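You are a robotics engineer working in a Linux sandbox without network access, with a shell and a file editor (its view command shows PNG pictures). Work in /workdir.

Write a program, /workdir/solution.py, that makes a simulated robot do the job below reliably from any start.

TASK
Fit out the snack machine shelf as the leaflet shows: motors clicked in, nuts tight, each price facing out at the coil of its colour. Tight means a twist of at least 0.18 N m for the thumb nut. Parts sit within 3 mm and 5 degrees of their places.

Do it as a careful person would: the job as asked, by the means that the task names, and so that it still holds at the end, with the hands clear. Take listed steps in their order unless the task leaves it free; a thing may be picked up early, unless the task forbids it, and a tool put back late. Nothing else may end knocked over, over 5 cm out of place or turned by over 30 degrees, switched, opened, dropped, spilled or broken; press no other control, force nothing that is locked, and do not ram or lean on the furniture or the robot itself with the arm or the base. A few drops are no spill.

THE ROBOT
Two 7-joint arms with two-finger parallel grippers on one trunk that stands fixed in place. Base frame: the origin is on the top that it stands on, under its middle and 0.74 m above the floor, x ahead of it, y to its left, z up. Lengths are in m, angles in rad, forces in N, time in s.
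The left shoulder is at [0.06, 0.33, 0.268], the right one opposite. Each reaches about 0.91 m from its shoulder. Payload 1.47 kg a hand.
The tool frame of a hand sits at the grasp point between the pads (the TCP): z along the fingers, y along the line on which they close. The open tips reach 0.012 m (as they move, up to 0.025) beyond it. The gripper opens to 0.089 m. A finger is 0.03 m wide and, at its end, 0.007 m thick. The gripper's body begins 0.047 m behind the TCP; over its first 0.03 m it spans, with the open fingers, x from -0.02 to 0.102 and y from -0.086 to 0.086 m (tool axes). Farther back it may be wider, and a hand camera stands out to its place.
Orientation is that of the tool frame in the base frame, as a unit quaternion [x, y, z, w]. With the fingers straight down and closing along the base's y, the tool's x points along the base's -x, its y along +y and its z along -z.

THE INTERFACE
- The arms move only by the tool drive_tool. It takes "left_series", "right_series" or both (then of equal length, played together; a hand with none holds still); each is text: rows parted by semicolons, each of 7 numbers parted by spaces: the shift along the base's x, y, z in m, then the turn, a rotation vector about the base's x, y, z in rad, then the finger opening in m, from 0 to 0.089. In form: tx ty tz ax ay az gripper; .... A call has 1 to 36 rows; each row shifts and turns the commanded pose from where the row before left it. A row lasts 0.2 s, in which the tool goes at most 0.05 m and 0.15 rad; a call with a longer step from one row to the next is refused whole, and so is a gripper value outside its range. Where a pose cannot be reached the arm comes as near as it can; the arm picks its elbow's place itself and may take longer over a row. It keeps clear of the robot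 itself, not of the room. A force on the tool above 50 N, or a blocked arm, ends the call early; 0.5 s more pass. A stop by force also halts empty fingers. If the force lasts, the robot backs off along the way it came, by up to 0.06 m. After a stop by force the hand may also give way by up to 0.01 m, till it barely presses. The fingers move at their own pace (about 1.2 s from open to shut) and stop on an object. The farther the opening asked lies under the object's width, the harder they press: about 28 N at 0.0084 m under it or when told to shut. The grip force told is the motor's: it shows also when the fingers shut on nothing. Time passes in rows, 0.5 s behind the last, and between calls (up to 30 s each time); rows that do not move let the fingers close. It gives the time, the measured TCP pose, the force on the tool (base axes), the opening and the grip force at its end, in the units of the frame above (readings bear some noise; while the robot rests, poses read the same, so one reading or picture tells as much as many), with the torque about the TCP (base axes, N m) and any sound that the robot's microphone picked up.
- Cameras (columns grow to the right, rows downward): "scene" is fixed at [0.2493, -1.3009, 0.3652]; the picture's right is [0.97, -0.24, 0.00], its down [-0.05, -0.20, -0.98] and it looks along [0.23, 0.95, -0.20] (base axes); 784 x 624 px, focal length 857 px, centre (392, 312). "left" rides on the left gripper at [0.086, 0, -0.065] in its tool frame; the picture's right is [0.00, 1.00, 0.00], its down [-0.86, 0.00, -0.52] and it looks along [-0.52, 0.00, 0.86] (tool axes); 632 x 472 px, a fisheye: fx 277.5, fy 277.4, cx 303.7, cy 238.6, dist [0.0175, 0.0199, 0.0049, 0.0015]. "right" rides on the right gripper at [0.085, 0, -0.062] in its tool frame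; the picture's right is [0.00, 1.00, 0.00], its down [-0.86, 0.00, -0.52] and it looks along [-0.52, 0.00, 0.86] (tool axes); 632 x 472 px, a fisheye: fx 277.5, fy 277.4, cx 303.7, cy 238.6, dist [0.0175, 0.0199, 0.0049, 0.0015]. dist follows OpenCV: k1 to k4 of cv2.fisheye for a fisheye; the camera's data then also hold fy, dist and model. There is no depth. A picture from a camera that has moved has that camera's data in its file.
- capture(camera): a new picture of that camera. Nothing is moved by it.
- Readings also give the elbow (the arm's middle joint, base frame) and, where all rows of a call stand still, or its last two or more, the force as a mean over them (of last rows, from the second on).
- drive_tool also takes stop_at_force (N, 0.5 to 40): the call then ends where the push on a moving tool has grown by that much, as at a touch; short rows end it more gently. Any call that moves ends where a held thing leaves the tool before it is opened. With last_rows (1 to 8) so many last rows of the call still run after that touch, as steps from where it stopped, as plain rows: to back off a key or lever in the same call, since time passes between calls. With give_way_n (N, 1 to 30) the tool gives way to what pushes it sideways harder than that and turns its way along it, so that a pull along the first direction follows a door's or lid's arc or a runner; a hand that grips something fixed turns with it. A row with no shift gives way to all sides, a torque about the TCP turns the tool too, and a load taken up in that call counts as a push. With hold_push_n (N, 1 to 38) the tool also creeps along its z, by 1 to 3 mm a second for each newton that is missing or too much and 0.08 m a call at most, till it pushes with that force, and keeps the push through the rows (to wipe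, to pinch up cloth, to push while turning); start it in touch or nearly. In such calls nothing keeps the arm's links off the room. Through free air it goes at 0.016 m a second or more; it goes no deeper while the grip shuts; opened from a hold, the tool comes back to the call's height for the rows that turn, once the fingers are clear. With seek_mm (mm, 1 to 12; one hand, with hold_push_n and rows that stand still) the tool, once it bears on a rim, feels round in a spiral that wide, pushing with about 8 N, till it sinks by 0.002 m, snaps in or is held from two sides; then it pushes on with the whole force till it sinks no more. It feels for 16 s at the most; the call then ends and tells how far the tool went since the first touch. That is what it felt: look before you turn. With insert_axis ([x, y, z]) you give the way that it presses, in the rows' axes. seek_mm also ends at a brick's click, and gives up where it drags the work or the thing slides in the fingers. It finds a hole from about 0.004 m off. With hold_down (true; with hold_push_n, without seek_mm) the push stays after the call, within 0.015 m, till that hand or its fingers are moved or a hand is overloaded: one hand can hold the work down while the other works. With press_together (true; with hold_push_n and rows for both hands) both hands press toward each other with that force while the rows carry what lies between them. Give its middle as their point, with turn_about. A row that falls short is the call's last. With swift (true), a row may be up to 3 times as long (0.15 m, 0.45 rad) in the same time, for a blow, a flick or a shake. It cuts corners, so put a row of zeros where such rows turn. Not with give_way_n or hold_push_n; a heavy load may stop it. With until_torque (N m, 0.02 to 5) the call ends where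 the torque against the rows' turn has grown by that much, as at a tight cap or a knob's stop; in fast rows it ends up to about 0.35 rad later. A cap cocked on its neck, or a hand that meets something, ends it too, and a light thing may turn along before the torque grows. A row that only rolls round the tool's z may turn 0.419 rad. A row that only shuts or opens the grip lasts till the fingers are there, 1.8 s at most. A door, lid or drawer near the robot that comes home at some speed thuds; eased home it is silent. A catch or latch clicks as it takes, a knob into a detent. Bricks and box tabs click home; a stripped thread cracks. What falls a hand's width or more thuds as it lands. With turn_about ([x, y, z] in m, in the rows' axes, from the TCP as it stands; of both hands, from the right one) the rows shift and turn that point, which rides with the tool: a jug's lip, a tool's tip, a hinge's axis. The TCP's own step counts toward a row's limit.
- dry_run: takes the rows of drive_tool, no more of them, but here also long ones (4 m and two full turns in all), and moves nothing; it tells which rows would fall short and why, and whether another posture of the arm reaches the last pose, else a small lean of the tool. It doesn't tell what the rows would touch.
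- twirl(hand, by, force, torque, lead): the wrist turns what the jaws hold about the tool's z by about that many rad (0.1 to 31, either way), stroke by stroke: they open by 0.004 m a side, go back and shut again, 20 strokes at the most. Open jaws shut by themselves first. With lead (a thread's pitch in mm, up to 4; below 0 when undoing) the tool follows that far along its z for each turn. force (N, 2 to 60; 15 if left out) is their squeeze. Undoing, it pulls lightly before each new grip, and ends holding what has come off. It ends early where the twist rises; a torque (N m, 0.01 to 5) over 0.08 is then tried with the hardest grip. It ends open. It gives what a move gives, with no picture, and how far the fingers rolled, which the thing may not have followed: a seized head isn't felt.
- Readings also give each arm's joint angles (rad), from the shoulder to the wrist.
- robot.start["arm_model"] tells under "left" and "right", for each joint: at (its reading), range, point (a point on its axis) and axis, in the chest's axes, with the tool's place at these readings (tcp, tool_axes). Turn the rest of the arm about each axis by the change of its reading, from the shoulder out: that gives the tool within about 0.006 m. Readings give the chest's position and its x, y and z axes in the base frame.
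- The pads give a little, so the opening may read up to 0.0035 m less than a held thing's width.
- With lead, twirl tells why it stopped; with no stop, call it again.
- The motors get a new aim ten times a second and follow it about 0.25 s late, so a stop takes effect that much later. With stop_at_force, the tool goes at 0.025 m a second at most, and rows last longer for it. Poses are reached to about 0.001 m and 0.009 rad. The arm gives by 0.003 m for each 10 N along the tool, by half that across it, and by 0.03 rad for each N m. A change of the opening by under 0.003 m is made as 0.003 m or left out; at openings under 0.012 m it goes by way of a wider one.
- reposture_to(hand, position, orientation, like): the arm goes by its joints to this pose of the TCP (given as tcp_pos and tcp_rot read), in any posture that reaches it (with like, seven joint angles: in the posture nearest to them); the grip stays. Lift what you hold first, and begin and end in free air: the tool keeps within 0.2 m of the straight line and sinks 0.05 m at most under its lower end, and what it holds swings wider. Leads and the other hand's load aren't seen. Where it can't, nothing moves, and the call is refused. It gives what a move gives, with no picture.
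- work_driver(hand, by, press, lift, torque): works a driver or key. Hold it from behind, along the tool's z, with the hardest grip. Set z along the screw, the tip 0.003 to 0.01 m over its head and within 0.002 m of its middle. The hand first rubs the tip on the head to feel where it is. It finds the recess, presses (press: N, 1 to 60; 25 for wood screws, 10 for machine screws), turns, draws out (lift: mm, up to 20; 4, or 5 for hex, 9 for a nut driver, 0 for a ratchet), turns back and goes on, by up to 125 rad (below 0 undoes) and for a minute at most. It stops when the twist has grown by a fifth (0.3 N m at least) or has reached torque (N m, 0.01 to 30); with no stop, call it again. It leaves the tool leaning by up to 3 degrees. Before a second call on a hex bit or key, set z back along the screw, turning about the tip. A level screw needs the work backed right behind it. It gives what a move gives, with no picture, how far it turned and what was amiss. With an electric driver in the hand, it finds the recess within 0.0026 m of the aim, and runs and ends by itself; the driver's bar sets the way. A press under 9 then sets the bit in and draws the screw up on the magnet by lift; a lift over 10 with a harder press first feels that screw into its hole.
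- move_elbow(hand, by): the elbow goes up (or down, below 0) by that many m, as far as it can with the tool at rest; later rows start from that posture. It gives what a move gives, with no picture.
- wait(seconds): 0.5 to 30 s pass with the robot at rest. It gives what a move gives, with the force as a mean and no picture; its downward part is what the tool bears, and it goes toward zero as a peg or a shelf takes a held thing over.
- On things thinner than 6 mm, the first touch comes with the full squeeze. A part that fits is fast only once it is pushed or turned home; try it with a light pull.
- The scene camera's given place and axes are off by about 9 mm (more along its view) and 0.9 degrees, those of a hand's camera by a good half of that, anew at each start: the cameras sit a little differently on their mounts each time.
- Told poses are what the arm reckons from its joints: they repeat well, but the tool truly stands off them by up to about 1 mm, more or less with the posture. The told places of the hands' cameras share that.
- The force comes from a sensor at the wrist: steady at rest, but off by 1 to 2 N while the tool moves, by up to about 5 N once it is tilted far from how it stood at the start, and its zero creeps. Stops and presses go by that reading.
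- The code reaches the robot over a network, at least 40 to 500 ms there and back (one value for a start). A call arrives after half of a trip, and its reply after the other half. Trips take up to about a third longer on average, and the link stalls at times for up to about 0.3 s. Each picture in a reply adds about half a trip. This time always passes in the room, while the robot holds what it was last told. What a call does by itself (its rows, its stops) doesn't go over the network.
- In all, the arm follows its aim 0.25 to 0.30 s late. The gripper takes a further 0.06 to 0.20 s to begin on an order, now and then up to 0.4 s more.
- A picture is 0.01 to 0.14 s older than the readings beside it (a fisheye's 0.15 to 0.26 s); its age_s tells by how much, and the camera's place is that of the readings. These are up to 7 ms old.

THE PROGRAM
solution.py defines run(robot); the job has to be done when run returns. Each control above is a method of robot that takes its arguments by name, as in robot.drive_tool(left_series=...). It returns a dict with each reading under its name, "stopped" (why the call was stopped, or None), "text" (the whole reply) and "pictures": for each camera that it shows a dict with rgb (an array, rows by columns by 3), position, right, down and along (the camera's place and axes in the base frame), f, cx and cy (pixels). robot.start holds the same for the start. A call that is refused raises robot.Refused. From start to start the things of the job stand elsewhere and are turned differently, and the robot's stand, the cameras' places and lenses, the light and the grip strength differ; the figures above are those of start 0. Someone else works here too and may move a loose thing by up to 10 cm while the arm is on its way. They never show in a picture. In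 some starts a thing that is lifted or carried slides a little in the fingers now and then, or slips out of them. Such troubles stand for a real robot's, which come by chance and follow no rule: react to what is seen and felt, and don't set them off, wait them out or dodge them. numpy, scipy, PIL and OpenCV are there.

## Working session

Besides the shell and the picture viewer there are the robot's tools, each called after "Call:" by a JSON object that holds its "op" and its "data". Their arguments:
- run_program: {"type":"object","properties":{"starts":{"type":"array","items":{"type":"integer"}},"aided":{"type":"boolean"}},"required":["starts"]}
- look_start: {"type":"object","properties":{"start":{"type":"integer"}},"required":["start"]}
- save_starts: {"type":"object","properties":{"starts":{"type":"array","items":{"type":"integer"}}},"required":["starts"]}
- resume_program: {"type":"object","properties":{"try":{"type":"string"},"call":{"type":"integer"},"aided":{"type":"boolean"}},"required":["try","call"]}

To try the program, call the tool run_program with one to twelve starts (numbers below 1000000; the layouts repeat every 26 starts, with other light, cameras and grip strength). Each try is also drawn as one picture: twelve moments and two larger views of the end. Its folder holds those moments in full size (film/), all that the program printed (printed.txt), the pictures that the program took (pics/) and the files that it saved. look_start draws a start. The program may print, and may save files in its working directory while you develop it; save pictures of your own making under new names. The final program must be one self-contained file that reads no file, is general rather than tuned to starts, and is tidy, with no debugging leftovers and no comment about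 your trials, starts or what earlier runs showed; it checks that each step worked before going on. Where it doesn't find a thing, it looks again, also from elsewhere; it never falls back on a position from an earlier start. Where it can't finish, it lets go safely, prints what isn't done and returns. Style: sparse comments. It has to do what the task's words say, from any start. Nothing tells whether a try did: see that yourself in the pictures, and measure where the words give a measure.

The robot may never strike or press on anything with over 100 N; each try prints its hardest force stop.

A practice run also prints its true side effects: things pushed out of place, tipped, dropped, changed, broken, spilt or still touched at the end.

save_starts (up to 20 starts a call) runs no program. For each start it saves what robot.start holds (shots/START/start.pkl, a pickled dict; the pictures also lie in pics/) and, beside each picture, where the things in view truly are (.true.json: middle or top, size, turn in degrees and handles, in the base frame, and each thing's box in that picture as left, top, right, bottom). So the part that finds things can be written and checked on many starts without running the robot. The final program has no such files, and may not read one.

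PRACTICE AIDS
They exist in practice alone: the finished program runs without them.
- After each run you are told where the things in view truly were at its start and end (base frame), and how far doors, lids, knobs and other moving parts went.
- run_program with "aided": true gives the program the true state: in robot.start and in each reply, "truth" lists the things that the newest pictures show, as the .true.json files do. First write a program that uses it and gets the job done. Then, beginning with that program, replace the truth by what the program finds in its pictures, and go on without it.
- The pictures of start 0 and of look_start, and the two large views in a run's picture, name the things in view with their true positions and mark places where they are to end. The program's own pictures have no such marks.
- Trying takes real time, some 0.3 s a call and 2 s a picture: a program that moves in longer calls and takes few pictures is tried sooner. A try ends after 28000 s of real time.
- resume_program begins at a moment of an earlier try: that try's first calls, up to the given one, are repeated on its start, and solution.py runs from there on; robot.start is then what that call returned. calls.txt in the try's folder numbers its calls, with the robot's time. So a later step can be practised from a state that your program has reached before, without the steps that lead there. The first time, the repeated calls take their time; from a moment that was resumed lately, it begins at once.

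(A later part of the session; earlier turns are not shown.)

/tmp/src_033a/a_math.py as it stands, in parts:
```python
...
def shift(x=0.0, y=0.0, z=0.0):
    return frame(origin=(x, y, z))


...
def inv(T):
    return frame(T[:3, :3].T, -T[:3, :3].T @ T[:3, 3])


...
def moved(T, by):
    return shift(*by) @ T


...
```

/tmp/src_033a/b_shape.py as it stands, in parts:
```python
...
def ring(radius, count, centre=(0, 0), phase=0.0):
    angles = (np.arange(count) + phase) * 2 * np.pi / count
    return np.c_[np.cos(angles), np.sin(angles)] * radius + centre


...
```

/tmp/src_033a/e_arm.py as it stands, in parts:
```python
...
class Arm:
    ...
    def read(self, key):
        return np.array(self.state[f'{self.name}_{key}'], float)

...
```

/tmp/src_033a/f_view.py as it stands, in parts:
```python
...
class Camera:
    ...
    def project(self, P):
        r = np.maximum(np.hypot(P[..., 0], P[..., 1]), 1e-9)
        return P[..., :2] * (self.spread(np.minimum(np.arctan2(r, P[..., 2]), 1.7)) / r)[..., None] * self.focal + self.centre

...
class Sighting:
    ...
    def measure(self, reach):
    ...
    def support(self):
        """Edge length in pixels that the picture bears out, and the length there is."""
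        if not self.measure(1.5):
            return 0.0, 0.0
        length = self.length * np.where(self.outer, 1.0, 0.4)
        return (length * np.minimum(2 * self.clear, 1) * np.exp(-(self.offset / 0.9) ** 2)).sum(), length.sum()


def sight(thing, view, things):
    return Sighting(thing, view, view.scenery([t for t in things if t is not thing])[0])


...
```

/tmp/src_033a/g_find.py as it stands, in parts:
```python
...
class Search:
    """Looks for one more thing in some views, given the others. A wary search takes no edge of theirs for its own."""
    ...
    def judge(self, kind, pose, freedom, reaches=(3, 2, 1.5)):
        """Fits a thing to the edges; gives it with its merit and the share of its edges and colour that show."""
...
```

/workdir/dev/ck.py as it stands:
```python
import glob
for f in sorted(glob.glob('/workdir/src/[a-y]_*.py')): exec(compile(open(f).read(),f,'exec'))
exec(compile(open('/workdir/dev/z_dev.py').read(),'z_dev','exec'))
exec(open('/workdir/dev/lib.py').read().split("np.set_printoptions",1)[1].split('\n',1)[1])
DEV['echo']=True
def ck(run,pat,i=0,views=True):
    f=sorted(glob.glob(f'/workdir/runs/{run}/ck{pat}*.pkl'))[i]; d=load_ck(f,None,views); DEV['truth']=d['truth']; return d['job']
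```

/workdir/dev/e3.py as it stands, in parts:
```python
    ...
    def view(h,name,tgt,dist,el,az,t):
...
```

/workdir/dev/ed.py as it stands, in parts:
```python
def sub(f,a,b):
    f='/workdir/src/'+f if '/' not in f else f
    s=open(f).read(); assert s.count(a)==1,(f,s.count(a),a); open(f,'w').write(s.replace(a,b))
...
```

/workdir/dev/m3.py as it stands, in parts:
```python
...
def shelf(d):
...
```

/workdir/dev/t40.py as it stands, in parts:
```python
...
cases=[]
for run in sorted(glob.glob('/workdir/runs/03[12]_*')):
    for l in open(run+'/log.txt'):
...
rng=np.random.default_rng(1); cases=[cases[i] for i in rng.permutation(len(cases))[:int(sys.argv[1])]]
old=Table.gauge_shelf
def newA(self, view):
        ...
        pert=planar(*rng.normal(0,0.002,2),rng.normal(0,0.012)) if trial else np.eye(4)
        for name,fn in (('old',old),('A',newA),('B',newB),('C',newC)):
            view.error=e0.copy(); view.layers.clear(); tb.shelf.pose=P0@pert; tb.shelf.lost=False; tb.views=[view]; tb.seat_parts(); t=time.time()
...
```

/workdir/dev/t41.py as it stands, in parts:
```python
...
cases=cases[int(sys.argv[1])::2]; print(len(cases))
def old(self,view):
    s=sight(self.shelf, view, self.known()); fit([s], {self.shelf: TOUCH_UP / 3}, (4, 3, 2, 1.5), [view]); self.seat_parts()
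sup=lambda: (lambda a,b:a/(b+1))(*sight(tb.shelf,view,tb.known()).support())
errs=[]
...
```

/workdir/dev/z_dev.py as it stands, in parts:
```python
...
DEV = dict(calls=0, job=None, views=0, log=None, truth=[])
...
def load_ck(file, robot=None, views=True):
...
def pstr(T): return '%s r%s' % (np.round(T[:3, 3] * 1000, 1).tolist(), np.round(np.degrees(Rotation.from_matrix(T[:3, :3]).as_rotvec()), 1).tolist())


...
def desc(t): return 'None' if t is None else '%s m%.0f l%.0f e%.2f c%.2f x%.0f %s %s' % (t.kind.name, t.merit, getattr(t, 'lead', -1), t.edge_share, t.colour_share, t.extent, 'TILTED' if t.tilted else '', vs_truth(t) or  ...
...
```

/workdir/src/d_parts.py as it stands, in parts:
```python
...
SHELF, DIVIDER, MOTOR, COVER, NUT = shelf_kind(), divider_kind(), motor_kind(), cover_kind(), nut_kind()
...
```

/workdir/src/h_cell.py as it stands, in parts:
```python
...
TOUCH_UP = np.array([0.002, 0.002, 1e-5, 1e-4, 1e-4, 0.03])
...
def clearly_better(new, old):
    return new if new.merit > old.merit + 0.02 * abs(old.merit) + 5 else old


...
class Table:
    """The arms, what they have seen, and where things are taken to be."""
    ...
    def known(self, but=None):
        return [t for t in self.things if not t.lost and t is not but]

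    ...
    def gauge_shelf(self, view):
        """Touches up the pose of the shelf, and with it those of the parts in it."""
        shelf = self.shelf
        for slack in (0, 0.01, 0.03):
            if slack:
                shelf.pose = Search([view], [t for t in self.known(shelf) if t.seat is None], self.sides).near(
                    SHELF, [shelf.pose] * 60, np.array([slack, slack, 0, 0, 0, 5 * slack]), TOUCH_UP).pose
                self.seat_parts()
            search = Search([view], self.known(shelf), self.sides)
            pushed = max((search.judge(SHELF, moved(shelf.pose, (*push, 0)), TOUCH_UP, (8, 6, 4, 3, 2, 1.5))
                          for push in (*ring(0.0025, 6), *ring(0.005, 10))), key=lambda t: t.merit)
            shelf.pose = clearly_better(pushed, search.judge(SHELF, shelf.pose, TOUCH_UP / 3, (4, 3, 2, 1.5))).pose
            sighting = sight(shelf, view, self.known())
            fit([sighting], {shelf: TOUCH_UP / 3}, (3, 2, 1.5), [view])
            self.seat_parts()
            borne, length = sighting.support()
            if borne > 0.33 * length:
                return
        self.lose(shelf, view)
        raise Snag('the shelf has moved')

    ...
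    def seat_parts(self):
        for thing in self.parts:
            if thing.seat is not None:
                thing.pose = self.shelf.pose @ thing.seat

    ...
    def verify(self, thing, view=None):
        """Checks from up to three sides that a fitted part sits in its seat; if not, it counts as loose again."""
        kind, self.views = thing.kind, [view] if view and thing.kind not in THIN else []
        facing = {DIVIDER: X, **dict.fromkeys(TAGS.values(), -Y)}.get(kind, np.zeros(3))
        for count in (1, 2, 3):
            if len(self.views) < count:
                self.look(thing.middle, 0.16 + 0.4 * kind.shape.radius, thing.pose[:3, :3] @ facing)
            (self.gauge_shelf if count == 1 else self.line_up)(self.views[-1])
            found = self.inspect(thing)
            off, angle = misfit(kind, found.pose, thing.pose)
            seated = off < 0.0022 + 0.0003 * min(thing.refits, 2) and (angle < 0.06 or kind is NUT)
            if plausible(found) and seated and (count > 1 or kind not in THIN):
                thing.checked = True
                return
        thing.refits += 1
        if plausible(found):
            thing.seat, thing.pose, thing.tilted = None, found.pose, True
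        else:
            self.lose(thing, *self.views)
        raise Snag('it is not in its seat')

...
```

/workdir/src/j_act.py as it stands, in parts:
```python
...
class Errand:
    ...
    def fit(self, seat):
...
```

```bash
cd /workdir && cat > dev/t42.py <<'EOF'
exec(open('/workdir/dev/ck.py').read())
DEV['echo']=False
import sys
for f in sys.argv[1:]:
    d=load_ck('/workdir/runs/'+f+'_snap.pkl',None,True); tb=d['job'].table; view=tb.views[-1]; DEV['truth']=d['truth']; shelf=tb.shelf
    search = Search([view], tb.known(shelf), tb.sides)
    k=search.judge(SHELF, shelf.pose, TOUCH_UP / 3, (4, 3, 2, 1.5)); print(f,desc(k))
    t=max((search.judge(SHELF, moved(shelf.pose, (*push, 0)), TOUCH_UP, (8, 6, 4, 3, 2, 1.5)) for push in (*ring(0.0025, 6), *ring(0.005, 10))),key=lambda t:t.merit); print('     ',desc(t), pstr(inv(k.pose)@t.pose))
EOF
python3 dev/t42.py 033_start65/ck0581 033_start65/ck0621 032_start65/ck0453 032_start75/ck0162 032_start106/ck0408 032_start106/ck0442 032_start106/ck0474; cat dev/tile.py | head -30
```

```text
033_start65/ck0581 shelf m808 l-1 e0.63 c0.52 x1673  ERR [-1.0, -1.0, -1.0] yaw-0 tilt 0/0
      shelf m832 l-1 e0.60 c0.52 x1934  ERR [-1.0, -1.0, -1.0] yaw-0 tilt 0/0 [-0.0, -0.1, 0.0] r[0.0, 0.0, 0.0]
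033_start65/ck0621 shelf m1042 l-1 e0.54 c0.65 x1187  ERR [-1.0, -0.0, -1.0] yaw-0 tilt 0/0
      shelf m1263 l-1 e0.76 c0.68 x1044  ERR [0.0, 1.0, -1.0] yaw-0 tilt 0/0 [-0.0, 1.6, 0.0] r[-0.0, -0.0, 0.0]
032_start65/ck0453 shelf m962 l-1 e0.58 c0.62 x1811  ERR [0.0, 0.0, -1.0] yaw-0 tilt 0/0
      shelf m1076 l-1 e0.61 c0.62 x1994  ERR [0.0, 0.0, -1.0] yaw-0 tilt 0/0 [0.0, 0.1, -0.0] r[0.0, -0.0, -0.0]
032_start75/ck0162 shelf m957 l-1 e0.58 c0.51 x1938  ERR [1.0, -0.0, -1.0] yaw0 tilt 0/0
      shelf m1078 l-1 e0.62 c0.57 x1970  ERR [-1.0, 2.0, -1.0] yaw-0 tilt 0/0 [-2.5, 0.5, 0.0] r[-0.0, -0.0, -0.3]
032_start106/ck0408 shelf m655 l-1 e0.45 c0.60 x1689  ERR [1.0, -2.0, -1.0] yaw-1 tilt 0/0
      shelf m965 l-1 e0.64 c0.62 x1614  ERR [-0.0, -0.0, -1.0] yaw-0 tilt 0/0 [-1.2, -1.8, -0.0] r[0.0, -0.0, 0.8]
032_start106/ck0442 shelf m1053 l-1 e0.50 c0.71 x1153  ERR [2.0, -0.0, -1.0] yaw-0 tilt 0/0
      shelf m1347 l-1 e0.74 c0.71 x1181  ERR [1.0, -0.0, -1.0] yaw-0 tilt 0/0 [-0.0, -1.9, 0.0] r[-0.0, 0.0, 0.0]
032_start106/ck0474 shelf m1007 l-1 e0.47 c0.72 x1159  ERR [3.0, 0.0, -1.0] yaw-0 tilt 0/0
      shelf m1313 l-1 e0.72 c0.71 x1187  ERR [1.0, 0.0, -1.0] yaw-0 tilt 0/0 [0.0, -1.8, 0.0] r[-0.0, 0.0, -0.0]
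import sys,cv2,numpy as np,glob,pickle
t=[]
for a in sys.argv[1:]:
    if ':' in a: run,a=a.split(':')
    fs=sorted(glob.glob(f'/workdir/runs/{run}/v[0-9]*.pkl'),key=lambda f:abs(int(f[-8:-4])-int(a)))
    im=cv2.imdecode(pickle.load(open(fs[0],'rb'))['png'],1)[...,::-1].copy(); cv2.putText(im,run[-7:]+' '+fs[0][-8:-4],(5,20),0,.6,(0,0,255),2); t.append(im)
n=3 if len(t)>4 else 2
while len(t)%n: t.append(t[0]*0)
cv2.imwrite('/workdir/v/a.png',np.vstack([np.hstack(t[i:i+n]) for i in range(0,len(t),n)]))
```

```bash
cd /workdir && cat > dev/t43.py <<'EOF'
exec(open('/workdir/dev/ck.py').read())
DEV['echo']=False
import sys
ims=[]
for f in sys.argv[1:]:
    d=load_ck('/workdir/runs/'+f+'_snap.pkl',None,True); tb=d['job'].table; view=tb.views[-1]; DEV['truth']=d['truth']; shelf=tb.shelf
    s=sight(shelf,view,tb.known()); P0=shelf.pose
    out=[]
    for dy in np.arange(-4,4.1,0.5):
        shelf.pose=P0@shift(0,dy/1000,0); fit([s],{shelf:np.array([1e-4,1e-4,1e-5,1e-4,1e-4,0.002])},(2,1.5)); out.append('%.1f:%.0f'%(dy,s.support()[0]))
    print(f,' '.join(out))
    shelf.pose=P0; s.measure(1.5); im=cv2.resize(view.image[...,::-1],None,fx=2,fy=2,interpolation=cv2.INTER_CUBIC)
    for p in view.camera.project(s.P): cv2.circle(im,(int(round(2*p[0]+.5)),int(round(2*p[1]+.5))),1,(0,255,0),-1)
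    ims.append(im)
cv2.imwrite('/workdir/v/a.png',ims[0])
EOF
python3 dev/t43.py 033_start65/ck0581 033_start65/ck0621 033_start65/ck0564 032_start65/ck0453
```

```text
033_start65/ck0581 -4.0:696 -3.5:660 -3.0:742 -2.5:815 -2.0:831 -1.5:768 -1.0:728 -0.5:732 0.0:745 0.5:704 1.0:687 1.5:681 2.0:690 2.5:713 3.0:751 3.5:758 4.0:763
033_start65/ck0621 -4.0:549 -3.5:535 -3.0:539 -2.5:550 -2.0:589 -1.5:657 -1.0:820 -0.5:881 0.0:662 0.5:876 1.0:1031 1.5:896 2.0:1110 2.5:1315 3.0:1260 3.5:712 4.0:772
033_start65/ck0564 -4.0:642 -3.5:657 -3.0:629 -2.5:639 -2.0:701 -1.5:745 -1.0:756 -0.5:798 0.0:854 0.5:879 1.0:843 1.5:789 2.0:749 2.5:736 3.0:731 3.5:724 4.0:717
032_start65/ck0453 -4.0:748 -3.5:748 -3.0:781 -2.5:855 -2.0:919 -1.5:930 -1.0:902 -0.5:900 0.0:922 0.5:926 1.0:918 1.5:905 2.0:902 2.5:892 3.0:887 3.5:857 4.0:826
```

View /workdir/v/a.png

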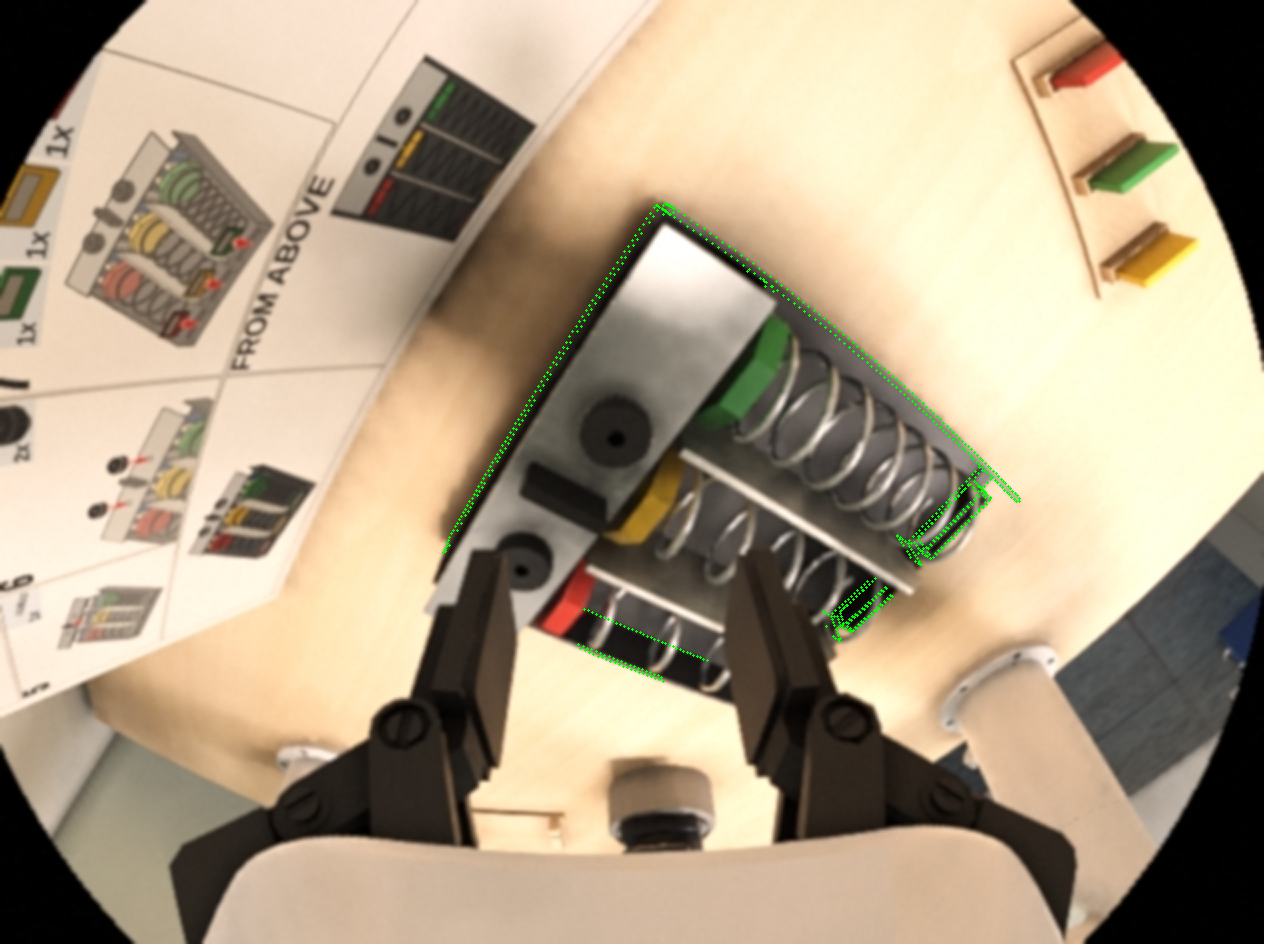

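```bash
cd /workdir && python3 - <<'EOF'
exec(open('/workdir/dev/ed.py').read())
sub('h_cell.py','''            search = Search([view], self.known(shelf), self.sides)
            pushed = max((search.judge(SHELF, moved(shelf.pose, (*push, 0)), TOUCH_UP, (8, 6, 4, 3, 2, 1.5))
                          for push in (*ring(0.0025, 6), *ring(0.005, 10))), key=lambda t: t.merit)
            shelf.pose = clearly_better(pushed, search.judge(SHELF, shelf.pose, TOUCH_UP / 3, (4, 3, 2, 1.5))).pose
            sighting = sight(shelf, view, self.known())
''','''            sighting, start = sight(shelf, view, self.known()), shelf.pose
            fit([sighting], {shelf: TOUCH_UP / 3}, (4, 3, 2, 1.5))
            trials = [(1.07 * sighting.support()[0], shelf.pose)]
            for push in (*ring(0.0025, 6), *ring(0.005, 10)):
                shelf.pose = moved(start, (*push, 0))
                fit([sighting], {shelf: TOUCH_UP}, (8, 6, 4, 3, 2, 1.5))
                trials.append((sighting.support()[0], shelf.pose))
            shelf.pose = max(trials, key=lambda trial: trial[0])[1]
''')
sub('h_cell.py','''            seated = off < 0.0022 + 0.0003 * min(thing.refits, 2) and (angle < 0.06 or kind is NUT)
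''','''            seated = off < 0.0032 if kind is NUT else off < 0.0022 + 0.0003 * min(thing.refits, 2) and angle < 0.06
''')
s=open('/workdir/dev/t40.py').read()
a=s.index('old=Table.gauge_shelf'); b=s.index('res={}')
s=s[:a]+'''def old(self,view):
    s=sight(self.shelf, view, self.known()); fit([s], {self.shelf: TOUCH_UP / 3}, (4, 3, 2, 1.5), [view]); self.seat_parts()
'''+s[b:]
s=s.replace("(('old',old),('A',newA),('B',newB),('C',newC))","(('old',old),('new',Table.gauge_shelf))")
open('/workdir/dev/t40.py','w').write(s)
EOF
OMP_NUM_THREADS=1 timeout 560 python3 dev/t40.py 150
```

```text
r/runs/032_start106/ck0408_snap.pkl new 3.3
ir/runs/032_start72/ck0150_snap.pkl new 2.2
r/runs/032_start106/ck0458_snap.pkl new 1.9
r/runs/032_start106/ck0474_snap.pkl new 1.8Traceback (most recent call last):
  File "/workdir/dev/t40.py", line 17, in <module>
    d=load_ck(f,None,True); tb=d['job'].table; view=tb.views[-1]; e0=view.error.copy(); P0=tb.shelf.pose.copy()
  File "z_dev", line 52, in load_ck
  File "z_dev", line 46, in persistent_load
  File "z_dev", line 28, in load_view
    for k,v in sorted(res.items()):
                        ^^^^^^^^^^^
FileNotFoundError: [Errno 2] No such file or directory: '/workdir/runs/031_start75/..//workdir/runs/026_start75/../026_start75/v0371.pkl'
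```

```bash
cd /workdir && sed -i "s#runs/03\[12\]_\*#runs/03[23]_*#" dev/t40.py && (OMP_NUM_THREADS=1 timeout 560 python3 dev/t40.py 150 2>&1 | tail -14); awk '$1>=140 && $1<=172' runs/032_start72/log.txt | grep -E "gauge|inspect|lower" | cut -c1-160
```

```text
r/runs/032_start106/ck0408_snap.pkl new 3.3
r/runs/032_start106/ck0458_snap.pkl new 1.9
r/runs/032_start106/ck0474_snap.pkl new 1.8
r/runs/032_start106/ck0442_snap.pkl new 1.9
ir/runs/033_start65/ck0621_snap.pkl new 1.7
ir/runs/032_start72/ck0150_snap.pkl new 2.2
('new', False) 150 >0.7: 6  >1.5: 6  max 3.3  med 0.02  t 0.41
('new', True) 300 >0.7: 16  >1.5: 13  max 3.1  med 0.03  t 0.44
('old', False) 150 >0.7: 0  >1.5: 0  max 0.0  med 0.00  t 0.03
('old', True) 300 >0.7: 141  >1.5: 120  max 8.9  med 0.38  t 0.03
140 t266 c72 lower short -0.0 off [ 0.4  0.6 -0. ]
150 t280 c74 gauge_shelf 0.64 [-0.8, 0.3, 0.0] r[-0.0, -0.0, -0.0] view [0.3 0.  0.3]
150 t280 c74 inspect divider m510 l-1 e0.93 c0.20 x388  ERR [-0.0, 1.0, -1.0] yaw0 tilt 0/0 off [ 0.2  0.2 -0.6] [-0.1, 0.3, 0.3]
167 t308 c76 gauge_load  [-0.1  0.1 -0. ] [-0.0, -0.0, 0.0] ERR [-1.0, -0.0, 0.0] yaw0 tilt 0/0
167 t308 c76 gauge_shelf 0.71 [0.6, -0.3, -0.0] r[0.0, -0.0, 0.1] view [-0.1 -0.   0.1]
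170 t314 c76 lower short 1.4 off [0.2 0.9 1.4]
```

```bash
cd /workdir && cat > dev/t42.py <<'EOF'
exec(open('/workdir/dev/ck.py').read())
DEV['echo']=False
import sys
for f in sys.argv[1:]:
    d=load_ck('/workdir/runs/'+f+'_snap.pkl',None,True); tb=d['job'].table; view=tb.views[-1]; DEV['truth']=d['truth']; shelf=tb.shelf
    s,start=sight(shelf,view,tb.known()),shelf.pose
    fit([s],{shelf:TOUCH_UP/3},(4,3,2,1.5)); k=(s.support(),shelf.pose); tr=[]
    for push in (*ring(0.0025, 6), *ring(0.005, 10)):
        shelf.pose=moved(start,(*push,0)); fit([s],{shelf:TOUCH_UP},(8,6,4,3,2,1.5)); tr.append((s.support()[0],shelf.pose))
    b=max(tr,key=lambda t:t[0]); print(f,'%.2f ratio %.2f'%(k[0][0]/k[0][1],b[0]/k[0][0]),pstr(inv(k[1])@b[1]))
EOF
python3 dev/t42.py 032_start72/ck0150 033_start65/ck0581 033_start65/ck0621 032_start65/ck0453 032_start75/ck0162 032_start106/ck0408 032_start106/ck0442 032_start106/ck0474
```

```text
032_start72/ck0150 0.52 ratio 1.17 [1.4, -0.5, 0.0] r[0.0, 0.0, -0.3]
033_start65/ck0581 0.63 ratio 1.00 [0.0, -0.1, 0.0] r[0.0, 0.0, 0.0]
033_start65/ck0621 0.54 ratio 1.32 [0.0, 1.7, 0.0] r[-0.0, 0.0, -0.0]
032_start65/ck0453 0.58 ratio 0.96 [0.0, -1.3, -0.0] r[0.0, -0.0, -0.0]
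032_start75/ck0162 0.58 ratio 1.06 [-2.5, 0.5, 0.0] r[-0.0, -0.0, -0.3]
032_start106/ck0408 0.45 ratio 1.37 [-1.2, -1.2, 0.0] r[-0.0, -0.0, 0.8]
032_start106/ck0442 0.51 ratio 1.47 [-0.0, -1.9, 0.0] r[-0.0, 0.0, 0.0]
032_start106/ck0474 0.48 ratio 1.52 [0.0, -1.8, 0.0] r[-0.0, 0.0, -0.0]
```

```bash
cd /workdir && cat dev/build.sh; dev/build.sh src/[a-y]_*.py; wc solution.py; grep -c DEV solution.py
```

```text
#!/bin/bash
cd /workdir; cat "$@" > solution.py; python3 -m py_compile solution.py
  2397  15348 126129 solution.py
0
```

Call:
{"op": "run_program", "data": {"starts": [113,114,115,116,117,118,119,120,121,122]}}

```text
start 113: the program ran to its end; ended at 2056 s after 920 calls; force stops 0; side effects: none; picture: runs/034_start113/film.png
truly, at the start (base frame, m): snack machine shelf middle [0.405, -0.304, 0.039], turned -90.0 degrees; lane divider middle [0.444, 0.181, 0.036], turned -74.0 degrees; lane divider middle [0.456, 0.138, 0.036], turned -74.0 degrees; red snack coil middle [0.435, -0.051, 0.028], turned -90.0 degrees; red price tag middle [0.311, -0.583, 0.021], turned -85.0 degrees; yellow snack coil middle [0.349, 0.03, 0.028], turned -91.0 degrees; yellow price tag middle [0.202, -0.593, 0.021], turned -85.0 degrees; green snack coil middle [0.415, -0.128, 0.028], turned 91.0 degrees; green price tag middle [0.256, -0.588, 0.021], turned -85.0 degrees; motor cover middle [0.518, -0.646, 0.011], turned -111.0 degrees; coil motor middle [0.215, -0.467, 0.02], turned 42.0 degrees; coil motor middle [0.318, -0.495, 0.02], turned -64.0 degrees; coil motor middle [0.501, -0.467, 0.02], turned -13.0 degrees; thumb nut middle [0.342, -0.777, 0.008], turned -170.0 degrees; thumb nut middle [0.318, -0.663, 0.008], turned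 139.0 degrees; divider rack middle [0.45, 0.159, 0.011], turned -74.0 degrees
truly, at the end (base frame, m): snack machine shelf middle [0.406, -0.304, 0.039], turned -90.0 degrees; lane divider middle [0.386, -0.268, 0.034], turned -90.0 degrees; lane divider middle [0.387, -0.34, 0.034], turned -90.0 degrees; red snack coil middle [0.401, -0.232, 0.034], turned -90.0 degrees; red price tag middle [0.286, -0.232, 0.026], turned -90.0 degrees; yellow snack coil middle [0.401, -0.304, 0.034], turned -90.0 degrees; yellow price tag middle [0.286, -0.304, 0.026], turned -90.0 degrees; green snack coil middle [0.401, -0.376, 0.034], turned -90.0 degrees; green price tag middle [0.285, -0.375, 0.026], turned -90.0 degrees; motor cover middle [0.508, -0.305, 0.074], turned -90.0 degrees; coil motor middle [0.504, -0.377, 0.035], turned -90.0 degrees; coil motor middle [0.504, -0.305, 0.035], turned -90.0 degrees; coil motor middle [0.504, -0.233, 0.035], turned -90.0 degrees; thumb nut middle [0.507, -0.341, 0.075], turned 42.0 degrees; thumb nut middle [0.508, -0.269, 0.075], turned 151.0 degrees; price tag holder middle [0.255, -0.588, 0.008], turned -86.0 degrees
divider: stopped in row 5 (right hand): the held thing left the tool; the commanded pose is now the measured one
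motor: stopped in row 8 (right hand): the held thing left the tool; the commanded pose is now the measured one
motor: cannot find the motor
motor: stopped in row 11 (right hand): the held thing left the tool; the commanded pose is now the measured one
yellow coil: stopped in row 6 (right hand): the held thing left the tool; the commanded pose is now the measured one
thumb nut: stopped in row 17 (right hand): the held thing left the tool; the commanded pose is now the measured one
thumb nut: something has moved
thumb nut: the nut does not get tight
thumb nut: no way to take it
All parts are fitted.

start 114: the program ran to its end; ended at 1349 s after 558 calls; force stops 0; side effects: none; picture: runs/034_start114/film.png
truly, at the start (base frame, m): snack machine shelf middle [0.369, -0.293, 0.039], turned 87.0 degrees; lane divider middle [0.448, 0.2, 0.036], turned -117.0 degrees; lane divider middle [0.428, 0.16, 0.036], turned -117.0 degrees; red snack coil middle [0.376, -0.046, 0.028], turned -88.0 degrees; red price tag middle [0.407, -0.558, 0.021], turned -83.0 degrees; yellow snack coil middle [0.352, 0.047, 0.028], turned -84.0 degrees; yellow price tag middle [0.298, -0.572, 0.021], turned -83.0 degrees; green snack coil middle [0.369, -0.13, 0.028], turned -90.0 degrees; green price tag middle [0.352, -0.565, 0.021], turned -83.0 degrees; motor cover middle [0.484, -0.535, 0.011], turned -86.0 degrees; coil motor middle [0.152, -0.399, 0.02], turned -153.0 degrees; coil motor middle [0.236, -0.463, 0.02], turned 109.0 degrees; coil motor middle [0.407, -0.474, 0.02], turned -98.0 degrees; thumb nut middle [0.131, -0.533, 0.008], turned 66.0 degrees; thumb nut middle [0.391, -0.657, 0.008], turned 113.0 degrees; leaflet middle [0.667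, -0.321, 0.133], turned -88.0 degrees
truly, at the end (base frame, m): snack machine shelf middle [0.368, -0.294, 0.039], turned 88.0 degrees; lane divider middle [0.388, -0.259, 0.034], turned 88.0 degrees; lane divider middle [0.386, -0.331, 0.034], turned 88.0 degrees; red snack coil middle [0.371, -0.366, 0.034], turned 88.0 degrees; red price tag middle [0.486, -0.37, 0.026], turned 88.0 degrees; yellow snack coil middle [0.373, -0.295, 0.034], turned 88.0 degrees; yellow price tag middle [0.488, -0.298, 0.026], turned 88.0 degrees; green snack coil middle [0.376, -0.223, 0.034], turned 88.0 degrees; green price tag middle [0.49, -0.226, 0.026], turned 89.0 degrees; motor cover middle [0.265, -0.29, 0.074], turned -92.0 degrees; coil motor middle [0.27, -0.291, 0.035], turned 88.0 degrees; coil motor middle [0.267, -0.363, 0.035], turned 88.0 degrees; coil motor middle [0.272, -0.219, 0.035], turned 88.0 degrees; thumb nut middle [0.265, -0.327, 0.075], turned 147.0 degrees; thumb nut middle [0.268, -0.255, 0.075], turned 141.0 degrees; leaflet middle [0.667, -0.321, 0.133], turned -88.0 degrees
thumb nut: the nut does not get tight
All parts are fitted.

start 115: the program ran to its end; ended at 1438 s after 613 calls; force stops 0; side effects: none; picture: runs/034_start115/film.png
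truly, at the start (base frame, m): snack machine shelf middle [0.437, -0.142, 0.039], turned -46.0 degrees; lane divider middle [0.085, 0.182, 0.036], turned -40.0 degrees; lane divider middle [0.119, 0.154, 0.036], turned -40.0 degrees; red snack coil middle [0.238, 0.035, 0.028], turned -47.0 degrees; red price tag middle [0.625, -0.34, 0.021], turned -38.0 degrees; yellow snack coil middle [0.171, 0.089, 0.028], turned -51.0 degrees; yellow price tag middle [0.557, -0.426, 0.021], turned -38.0 degrees; green snack coil middle [0.217, -0.112, 0.028], turned -38.0 degrees; green price tag middle [0.591, -0.383, 0.021], turned -38.0 degrees; motor cover middle [0.742, -0.252, 0.011], turned -142.0 degrees; coil motor middle [0.359, -0.453, 0.02], turned -42.0 degrees; coil motor middle [0.454, -0.384, 0.02], turned -54.0 degrees; coil motor middle [0.572, -0.281, 0.02], turned 139.0 degrees; thumb nut middle [0.472, -0.508, 0.008], turned -51.0 degrees; thumb nut middle [0.659, -0.459, 0.008], turned 38.0 degrees; leaflet middle [0.614, 0.02, 0.133], turned -45.0 degrees
truly, at the end (base frame, m): snack machine shelf middle [0.436, -0.142, 0.039], turned -46.0 degrees; lane divider middle [0.447, -0.182, 0.034], turned -46.0 degrees; lane divider middle [0.397, -0.13, 0.034], turned -46.0 degrees; red snack coil middle [0.382, -0.094, 0.034], turned -46.0 degrees; red price tag middle [0.3, -0.173, 0.026], turned -46.0 degrees; yellow snack coil middle [0.432, -0.145, 0.034], turned -46.0 degrees; yellow price tag middle [0.35, -0.225, 0.026], turned -46.0 degrees; green snack coil middle [0.482, -0.198, 0.034], turned -46.0 degrees; green price tag middle [0.4, -0.277, 0.026], turned -46.0 degrees; motor cover middle [0.511, -0.072, 0.074], turned -45.0 degrees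; coil motor middle [0.557, -0.126, 0.035], turned -46.0 degrees; coil motor middle [0.507, -0.074, 0.035], turned -46.0 degrees; coil motor middle [0.458, -0.022, 0.035], turned -46.0 degrees; thumb nut middle [0.535, -0.098, 0.075], turned 19.0 degrees; thumb nut middle [0.485, -0.046, 0.075], turned 104.0 degrees; price tag holder middle [0.591, -0.383, 0.008], turned -42.0 degrees
motor: it has slid in the fingers and needs a new grip
motor: it has slid in the fingers and needs a new grip
motor: stopped (right hand): the held thing left the tool; the commanded pose is now the measured one
All parts are fitted.

start 116: the program ran to its end; ended at 1494 s after 582 calls; force stops 0; side effects: none; picture: runs/034_start116/film.png
truly, at the start (base frame, m): snack machine shelf middle [0.316, -0.108, 0.039], turned -46.0 degrees; lane divider middle [-0.047, 0.176, 0.036], turned -40.0 degrees; lane divider middle [-0.013, 0.148, 0.036], turned -40.0 degrees; red snack coil middle [0.151, 0.087, 0.028], turned -45.0 degrees; red price tag middle [0.573, -0.296, 0.021], turned -32.0 degrees; yellow snack coil middle [0.091, 0.148, 0.028], turned -45.0 degrees; yellow price tag middle [0.514, -0.389, 0.021], turned -32.0 degrees; green snack coil middle [0.197, 0.013, 0.028], turned -40.0 degrees; green price tag middle [0.543, -0.342, 0.021], turned -32.0 degrees; motor cover middle [0.691, -0.207, 0.011], turned -163.0 degrees; coil motor middle [0.26, -0.319, 0.02], turned 114.0 degrees; coil motor middle [0.469, -0.215, 0.02], turned 179.0 degrees; coil motor middle [0.542, -0.171, 0.02], turned 136.0 degrees; thumb nut middle [0.501, -0.472, 0.008], turned 25.0 degrees; thumb nut middle [0.567, -0.441, 0.008], turned 156.0 degrees; price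 tag holder middle [0.543, -0.342, 0.008], turned -32.0 degrees
truly, at the end (base frame, m): snack machine shelf middle [0.313, -0.108, 0.039], turned -45.0 degrees; lane divider middle [0.324, -0.148, 0.034], turned -45.0 degrees; lane divider middle [0.274, -0.096, 0.034], turned -45.0 degrees; red snack coil middle [0.258, -0.061, 0.034], turned -45.0 degrees; red price tag middle [0.177, -0.141, 0.026], turned -45.0 degrees; yellow snack coil middle [0.309, -0.112, 0.034], turned -45.0 degrees; yellow price tag middle [0.228, -0.193, 0.026], turned -45.0 degrees; green snack coil middle [0.36, -0.162, 0.034], turned -45.0 degrees; green price tag middle [0.278, -0.243, 0.026], turned -45.0 degrees; motor cover middle [0.386, -0.036, 0.074], turned -45.0 degrees; coil motor middle [0.433, -0.09, 0.035], turned -45.0 degrees; coil motor middle [0.332, 0.012, 0.035], turned -45.0 degrees; coil motor middle [0.383, -0.039, 0.035], turned -45.0 degrees; thumb nut middle [0.41, -0.062, 0.075], turned 35.0 degrees; thumb nut middle [0.36, -0.011, 0.075], turned 152.0 degrees; price tag holder middle [0.543, -0.342, 0.008], turned -33.0 degrees
All parts are fitted.

start 117: the program ran to its end; ended at 1419 s after 565 calls; force stops 0; side effects: none; picture: runs/034_start117/film.png
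truly, at the start (base frame, m): snack machine shelf middle [0.323, -0.088, 0.039], turned -44.0 degrees; lane divider middle [-0.046, 0.168, 0.036], turned -11.0 degrees; red snack coil middle [0.151, 0.087, 0.028], turned -45.0 degrees; red price tag middle [0.542, -0.291, 0.021], turned -62.0 degrees; yellow snack coil middle [0.107, 0.165, 0.028], turned -51.0 degrees; yellow price tag middle [0.445, -0.343, 0.021], turned -62.0 degrees; green snack coil middle [0.189, 0.01, 0.028], turned -47.0 degrees; green price tag middle [0.494, -0.317, 0.021], turned -62.0 degrees; motor cover middle [0.693, -0.219, 0.011], turned 78.0 degrees; coil motor middle [0.317, -0.392, 0.02], turned -135.0 degrees; coil motor middle [0.364, -0.283, 0.02], turned -129.0 degrees; coil motor middle [0.505, -0.143, 0.02], turned 145.0 degrees; thumb nut middle [0.313, -0.484, 0.008], turned 36.0 degrees; thumb nut middle [0.602, -0.431, 0.008], turned 136.0 degrees; leaflet middle [0.518, 0.128, 0.133], turned -50.0 degrees; price tag holder middle [0.494, -0.317, 0.008], turned -62.0 degrees
truly, at the end (base frame, m): snack machine shelf middle [0.323, -0.088, 0.039], turned -44.0 degrees; lane divider middle [0.336, -0.126, 0.034], turned -44.0 degrees; lane divider middle [0.285, -0.076, 0.034], turned -44.0 degrees; red snack coil middle [0.267, -0.042, 0.034], turned -44.0 degrees; red price tag middle [0.188, -0.124, 0.026], turned -44.0 degrees; yellow snack coil middle [0.319, -0.092, 0.034], turned -44.0 degrees; yellow price tag middle [0.24, -0.174, 0.026], turned -44.0 degrees; green snack coil middle [0.371, -0.141, 0.034], turned -44.0 degrees; green price tag middle [0.292, -0.224, 0.026], turned -44.0 degrees; motor cover middle [0.395, -0.015, 0.074], turned 137.0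 degrees; coil motor middle [0.443, -0.067, 0.035], turned -44.0 degrees; coil motor middle [0.392, -0.017, 0.035], turned -44.0 degrees; coil motor middle [0.34, 0.033, 0.035], turned -44.0 degrees; thumb nut middle [0.368, 0.011, 0.075], turned 69.0 degrees; thumb nut middle [0.42, -0.039, 0.075], turned 138.0 degrees; price tag holder middle [0.493, -0.317, 0.008], turned -61.0 degrees
All parts are fitted.

start 118: the program ran to its end; ended at 1492 s after 605 calls; force stops 0; side effects: none; picture: runs/034_start118/film.png
truly, at the start (base frame, m): snack machine shelf middle [0.403, -0.163, 0.039], turned -45.0 degrees; lane divider middle [0.066, 0.184, 0.036], turned -70.0 degrees; lane divider middle [0.081, 0.143, 0.036], turned -70.0 degrees; red snack coil middle [0.222, 0.017, 0.028], turned -45.0 degrees; red price tag middle [0.551, -0.426, 0.021], turned -36.0 degrees; yellow snack coil middle [0.183, 0.1, 0.028], turned -38.0 degrees; yellow price tag middle [0.487, -0.515, 0.021], turned -36.0 degrees; green snack coil middle [0.285, -0.033, 0.028], turned -42.0 degrees; green price tag middle [0.519, -0.471, 0.021], turned -36.0 degrees; motor cover middle [0.741, -0.208, 0.011], turned 51.0 degrees; coil motor middle [0.27, -0.406, 0.02], turned 107.0 degrees; coil motor middle [0.458, -0.401, 0.02], turned 135.0 degrees; coil motor middle [0.591, -0.237, 0.02], turned 22.0 degrees; thumb nut middle [0.628, -0.461, 0.008], turned -48.0 degrees; thumb nut middle [0.589, -0.363, 0.008], turned 146.0 degrees; leaflet middle [0.6, 0.04, 0.133], turned -39.0 degrees
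truly, at the end (base frame, m): snack machine shelf middle [0.403, -0.163, 0.039], turned -45.0 degrees; lane divider middle [0.415, -0.202, 0.034], turned -45.0 degrees; lane divider middle [0.364, -0.151, 0.034], turned -45.0 degrees; red snack coil middle [0.349, -0.115, 0.034], turned -45.0 degrees; red price tag middle [0.268, -0.196, 0.026], turned -45.0 degrees; yellow snack coil middle [0.399, -0.166, 0.034], turned -45.0 degrees; yellow price tag middle [0.318, -0.247, 0.026], turned -45.0 degrees; green snack coil middle [0.45, -0.217, 0.034], turned -45.0 degrees; green price tag middle [0.369, -0.298, 0.026], turned -45.0 degrees; motor cover middle [0.476, -0.09, 0.074], turned 135.0 degrees; coil motor middle [0.524, -0.144, 0.035], turned -45.0 degrees; coil motor middle [0.473, -0.093, 0.035], turned -45.0 degrees; coil motor middle [0.422, -0.042, 0.035], turned -45.0 degrees; thumb nut middle [0.501, -0.116, 0.075], turned -12.0 degrees; thumb nut middle [0.45, -0.065, 0.075], turned 133.0 degrees; price tag holder middle [0.518, -0.472, 0.008], turned -36.0 degrees
motor: stopped in row 5 (right hand): the held thing left the tool; the commanded pose is now the measured one
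motor: stopped (right hand): the held thing left the tool; the commanded pose is now the measured one
motor: something has moved
All parts are fitted.

start 119: the program ran to its end; ended at 1265 s after 491 calls; force stops 0; side effects: none; picture: runs/034_start119/film.png
truly, at the start (base frame, m): snack machine shelf middle [0.412, -0.288, 0.039], turned -89.0 degrees; lane divider middle [0.462, 0.195, 0.036], turned -119.0 degrees; lane divider middle [0.441, 0.156, 0.036], turned -119.0 degrees; red snack coil middle [0.373, -0.043, 0.028], turned -92.0 degrees; red price tag middle [0.359, -0.542, 0.021], turned -92.0 degrees; yellow snack coil middle [0.414, 0.045, 0.028], turned -98.0 degrees; yellow price tag middle [0.25, -0.538, 0.021], turned -92.0 degrees; green snack coil middle [0.394, -0.125, 0.028], turned -91.0 degrees; green price tag middle [0.304, -0.54, 0.021], turned -92.0 degrees; motor cover middle [0.513, -0.625, 0.011], turned -90.0 degrees; coil motor middle [0.171, -0.554, 0.02], turned 90.0 degrees; coil motor middle [0.237, -0.445, 0.02], turned 73.0 degrees; coil motor middle [0.393, -0.443, 0.029], turned -80.0 degrees; thumb nut middle [0.233, -0.708, 0.008], turned -167.0 degrees; thumb nut middle [0.205, -0.648, 0.008], turned -91.0 degrees; divider rack middle [0.451, 0.175, 0.011], turned -119.0 degrees
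truly, at the end (base frame, m): snack machine shelf middle [0.411, -0.288, 0.039], turned -89.0 degrees; lane divider middle [0.393, -0.324, 0.034], turned -89.0 degrees; lane divider middle [0.392, -0.253, 0.034], turned -89.0 degrees; red snack coil middle [0.406, -0.217, 0.034], turned -88.0 degrees; red price tag middle [0.29, -0.218, 0.026], turned -89.0 degrees; yellow snack coil middle [0.406, -0.288, 0.034], turned -89.0 degrees; yellow price tag middle [0.291, -0.29, 0.026], turned -89.0 degrees; green snack coil middle [0.408, -0.36, 0.034], turned -89.0 degrees; green price tag middle [0.293, -0.362, 0.026], turned -89.0 degrees; motor cover middle [0.514, -0.287, 0.074], turned -89.0 degrees; coil motor middle [0.512, -0.358, 0.035], turned -89.0 degrees; coil motor middle [0.51, -0.286, 0.035], turned -89.0 degrees; coil motor middle [0.508, -0.214, 0.035], turned -89.0 degrees; thumb nut middle [0.514, -0.322, 0.075], turned -125.0 degrees; thumb nut middle [0.513, -0.25, 0.075], turned -48.0 degrees; price tag holder middle [0.304, -0.54, 0.008], turned -92.0 degrees
All parts are fitted.

start 120: the program ran to its end; ended at 1405 s after 586 calls; force stops 0; side effects: none; picture: runs/034_start120/film.png
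truly, at the start (base frame, m): snack machine shelf middle [0.43, -0.138, 0.039], turned -43.0 degrees; lane divider middle [0.072, 0.206, 0.036], turned -44.0 degrees; lane divider middle [0.104, 0.175, 0.036], turned -44.0 degrees; red snack coil middle [0.29, 0.094, 0.028], turned 138.0 degrees; red price tag middle [0.573, -0.43, 0.021], turned -52.0 degrees; yellow snack coil middle [0.174, 0.118, 0.028], turned -38.0 degrees; yellow price tag middle [0.486, -0.497, 0.021], turned -52.0 degrees; green snack coil middle [0.221, -0.101, 0.028], turned -49.0 degrees; green price tag middle [0.53, -0.464, 0.021], turned -52.0 degrees; motor cover middle [0.763, -0.29, 0.011], turned 173.0 degrees; coil motor middle [0.296, -0.36, 0.02], turned 18.0 degrees; coil motor middle [0.452, -0.37, 0.02], turned -12.0 degrees; coil motor middle [0.57, -0.252, 0.02], turned -149.0 degrees; thumb nut middle [0.512, -0.6, 0.008], turned -107.0 degrees; thumb nut middle [0.753, -0.467, 0.008], turned 62.0 degrees; leaflet middle [0.63, 0.043, 0.133], turned -46.0 degrees
truly, at the end (base frame, m): snack machine shelf middle [0.43, -0.138, 0.039], turned -43.0 degrees; lane divider middle [0.443, -0.176, 0.034], turned -43.0 degrees; lane divider middle [0.391, -0.127, 0.034], turned -43.0 degrees; red snack coil middle [0.374, -0.093, 0.034], turned -43.0 degrees; red price tag middle [0.295, -0.176, 0.026], turned -43.0 degrees; yellow snack coil middle [0.427, -0.142, 0.034], turned -43.0 degrees; yellow price tag middle [0.348, -0.225, 0.026], turned -43.0 degrees; green snack coil middle [0.479, -0.19, 0.034], turned -43.0 degrees; green price tag middle [0.401, -0.275, 0.026], turned -43.0 degrees; motor cover middle [0.5, -0.063, 0.074], turned -43.0 degrees; coil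 motor middle [0.549, -0.115, 0.035], turned -43.0 degrees; coil motor middle [0.497, -0.066, 0.035], turned -43.0 degrees; coil motor middle [0.444, -0.017, 0.035], turned -43.0 degrees; thumb nut middle [0.525, -0.088, 0.075], turned -86.0 degrees; thumb nut middle [0.473, -0.039, 0.075], turned 65.0 degrees; price tag holder middle [0.529, -0.464, 0.008], turned -52.0 degrees
yellow coil: stopped in row 5 (right hand): the held thing left the tool; the commanded pose is now the measured one
All parts are fitted.

start 121: the program ran to its end; ended at 1522 s after 622 calls; force stops 0; side effects: none; picture: runs/034_start121/film.png
truly, at the start (base frame, m): snack machine shelf middle [0.383, -0.186, 0.039], turned 141.0 degrees; lane divider middle [0.07, 0.197, 0.036], turned -65.0 degrees; lane divider middle [0.088, 0.157, 0.036], turned -65.0 degrees; red snack coil middle [0.278, 0.113, 0.028], turned 142.0 degrees; red price tag middle [0.603, -0.34, 0.021], turned -42.0 degrees; yellow snack coil middle [0.129, -0.058, 0.028], turned -44.0 degrees; yellow price tag middle [0.529, -0.421, 0.021], turned -42.0 degrees; green snack coil middle [0.288, -0.04, 0.028], turned -44.0 degrees; green price tag middle [0.566, -0.381, 0.021], turned -42.0 degrees; motor cover middle [0.769, -0.283, 0.011], turned 44.0 degrees; coil motor middle [0.441, -0.438, 0.02], turned -118.0 degrees; coil motor middle [0.481, -0.365, 0.029], turned -46.0 degrees; coil motor middle [0.527, -0.32, 0.02], turned -43.0 degrees; thumb nut middle [0.602, -0.51, 0.008], turned 10.0 degrees; thumb nut middle [0.807, -0.423, 0.008], turned 53.0 degrees; leaflet middle [0.598, 0.005, 0.133], turned -53.0 degrees
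truly, at the end (base frame, m): snack machine shelf middle [0.381, -0.183, 0.039], turned 140.0 degrees; lane divider middle [0.366, -0.145, 0.034], turned 140.0 degrees; lane divider middle [0.421, -0.191, 0.034], turned 140.0 degrees; red snack coil middle [0.44, -0.225, 0.034], turned 140.0 degrees; red price tag middle [0.514, -0.137, 0.026], turned 140.0 degrees; yellow snack coil middle [0.385, -0.179, 0.034], turned 140.0 degrees; yellow price tag middle [0.458, -0.091, 0.026], turned 140.0 degrees; green snack coil middle [0.33, -0.133, 0.034], turned 140.0 degrees; green price tag middle [0.404, -0.044, 0.026], turned 140.0 degrees; motor cover middle [0.314, -0.261, 0.074], turned 140.0 degrees; coil motor middle [0.318, -0.258, 0.035], turned 140.0 degrees; coil motor middle [0.373, -0.304, 0.035], turned 141.0 degrees; coil motor middle [0.262, -0.212, 0.035], turned 140.0 degrees; thumb nut middle [0.343, -0.284, 0.075], turned 69.0 degrees; thumb nut middle [0.288, -0.238, 0.075], turned 38.0 degrees; leaflet middle [0.598, 0.005, 0.133], turned -53.0 degrees
thumb nut: the nut does not get tight
thumb nut: the nut does not get tight
All parts are fitted.

start 122: the program ran to its end; ended at 1510 s after 559 calls; force stops 0; side effects: none; picture: runs/034_start122/film.png
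truly, at the start (base frame, m): snack machine shelf middle [0.332, -0.092, 0.039], turned -45.0 degrees; lane divider middle [-0.108, 0.15, 0.036], turned -23.0 degrees; lane divider middle [-0.068, 0.133, 0.036], turned -23.0 degrees; red snack coil middle [0.16, 0.093, 0.028], turned -46.0 degrees; red price tag middle [0.511, -0.273, 0.021], turned -33.0 degrees; yellow snack coil middle [0.119, 0.172, 0.028], turned -51.0 degrees; yellow price tag middle [0.451, -0.365, 0.021], turned -33.0 degrees; green snack coil middle [0.273, 0.095, 0.028], turned -43.0 degrees; green price tag middle [0.481, -0.319, 0.021], turned -33.0 degrees; motor cover middle [0.683, -0.188, 0.011], turned -147.0 degrees; coil motor middle [0.301, -0.324, 0.02], turned -175.0 degrees; coil motor middle [0.409, -0.253, 0.02], turned 139.0 degrees; coil motor middle [0.522, -0.128, 0.029], turned -70.0 degrees; thumb nut middle [0.463, -0.464, 0.008], turned 8.0 degrees; thumb nut middle [0.506, -0.424, 0.008], turned 48.0 degrees; leaflet middle [0.547, 0.123, 0.133], turned -45.0 degrees
truly, at the end (base frame, m): snack machine shelf middle [0.332, -0.092, 0.039], turned -45.0 degrees; lane divider middle [0.344, -0.131, 0.034], turned -45.0 degrees; lane divider middle [0.293, -0.08, 0.034], turned -45.0 degrees; red snack coil middle [0.277, -0.046, 0.034], turned -45.0 degrees; red price tag middle [0.197, -0.126, 0.026], turned -45.0 degrees; yellow snack coil middle [0.328, -0.096, 0.034], turned -45.0 degrees; yellow price tag middle [0.248, -0.177, 0.026], turned -45.0 degrees; green snack coil middle [0.379, -0.146, 0.034], turned -45.0 degrees; green price tag middle [0.299, -0.228, 0.026], turned -45.0 degrees; motor cover middle [0.405, -0.02, 0.074], turned -45.0 degrees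; coil motor middle [0.453, -0.073, 0.035], turned -45.0 degrees; coil motor middle [0.402, -0.022, 0.035], turned -45.0 degrees; coil motor middle [0.351, 0.029, 0.035], turned -45.0 degrees; thumb nut middle [0.379, 0.006, 0.075], turned 12.0 degrees; thumb nut middle [0.43, -0.045, 0.075], turned 85.0 degrees; price tag holder middle [0.48, -0.32, 0.008], turned -33.0 degrees
thumb nut: the grasp missed
All parts are fitted.
```

```bash
cd /workdir; ls runs/034_start113 | head; grep -rl "truly" runs/034_start113 | head; cat runs/034_start113/printed.txt | tail -5; ls dev; ls runs/034_start113/pics | wc -l
```

```text
calls.txt
film
film.png
pics
printed.txt
solution.py
thumb nut: stopped in row 17 (right hand): the held thing left the tool; the commanded pose is now the measured one
thumb nut: something has moved
thumb nut: the nut does not get tight
thumb nut: no way to take it
All parts are fitted.
base.py
build.sh
ck.py
coilT.pkl
colours.pkl
e1.py
e2.py
e3.py
e4.py
e4r.py
e5r.py
ed.py
gl.py
held.py
kin0.py
lf.py
lf2.py
lib.py
m1.pkl
m1.py
m2.pkl
m2.py
m3.pkl
m3.py
m4.py
m5.py
m6.py
m7.py
m8.py
m9.py
meas.py
mem.py
mk.sh
mont.py
nuts.sh
ov.py
p1.py
pk.py
pr.sh
ptile.py
rect.py
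s1.py
sc.py
sim.py
simall.sh
sum.sh
t1.py
t10.py
t11.py
t12.py
t13.py
t14.py
t15.py
t16.py
t17.py
t18.py
t19.py
t2.py
t20.py
t21.py
t22.py
t23.py
t24.py
t25.py
t26.py
t27.py
t28.py
t29.py
t3.py
t30.py
t31.py
t32.py
t33.py
t34.py
t35.py
t36.py
t4.py
t40.py
t41.py
t42.py
t43.py
t5.py
t6.py
t7.py
t8.py
t9.py
tile.py
v1.py
v2.py
v3.py
v4.py
v5.py
v6.py
x0.py
x1.py
x2.py
z_dev.py
248
```

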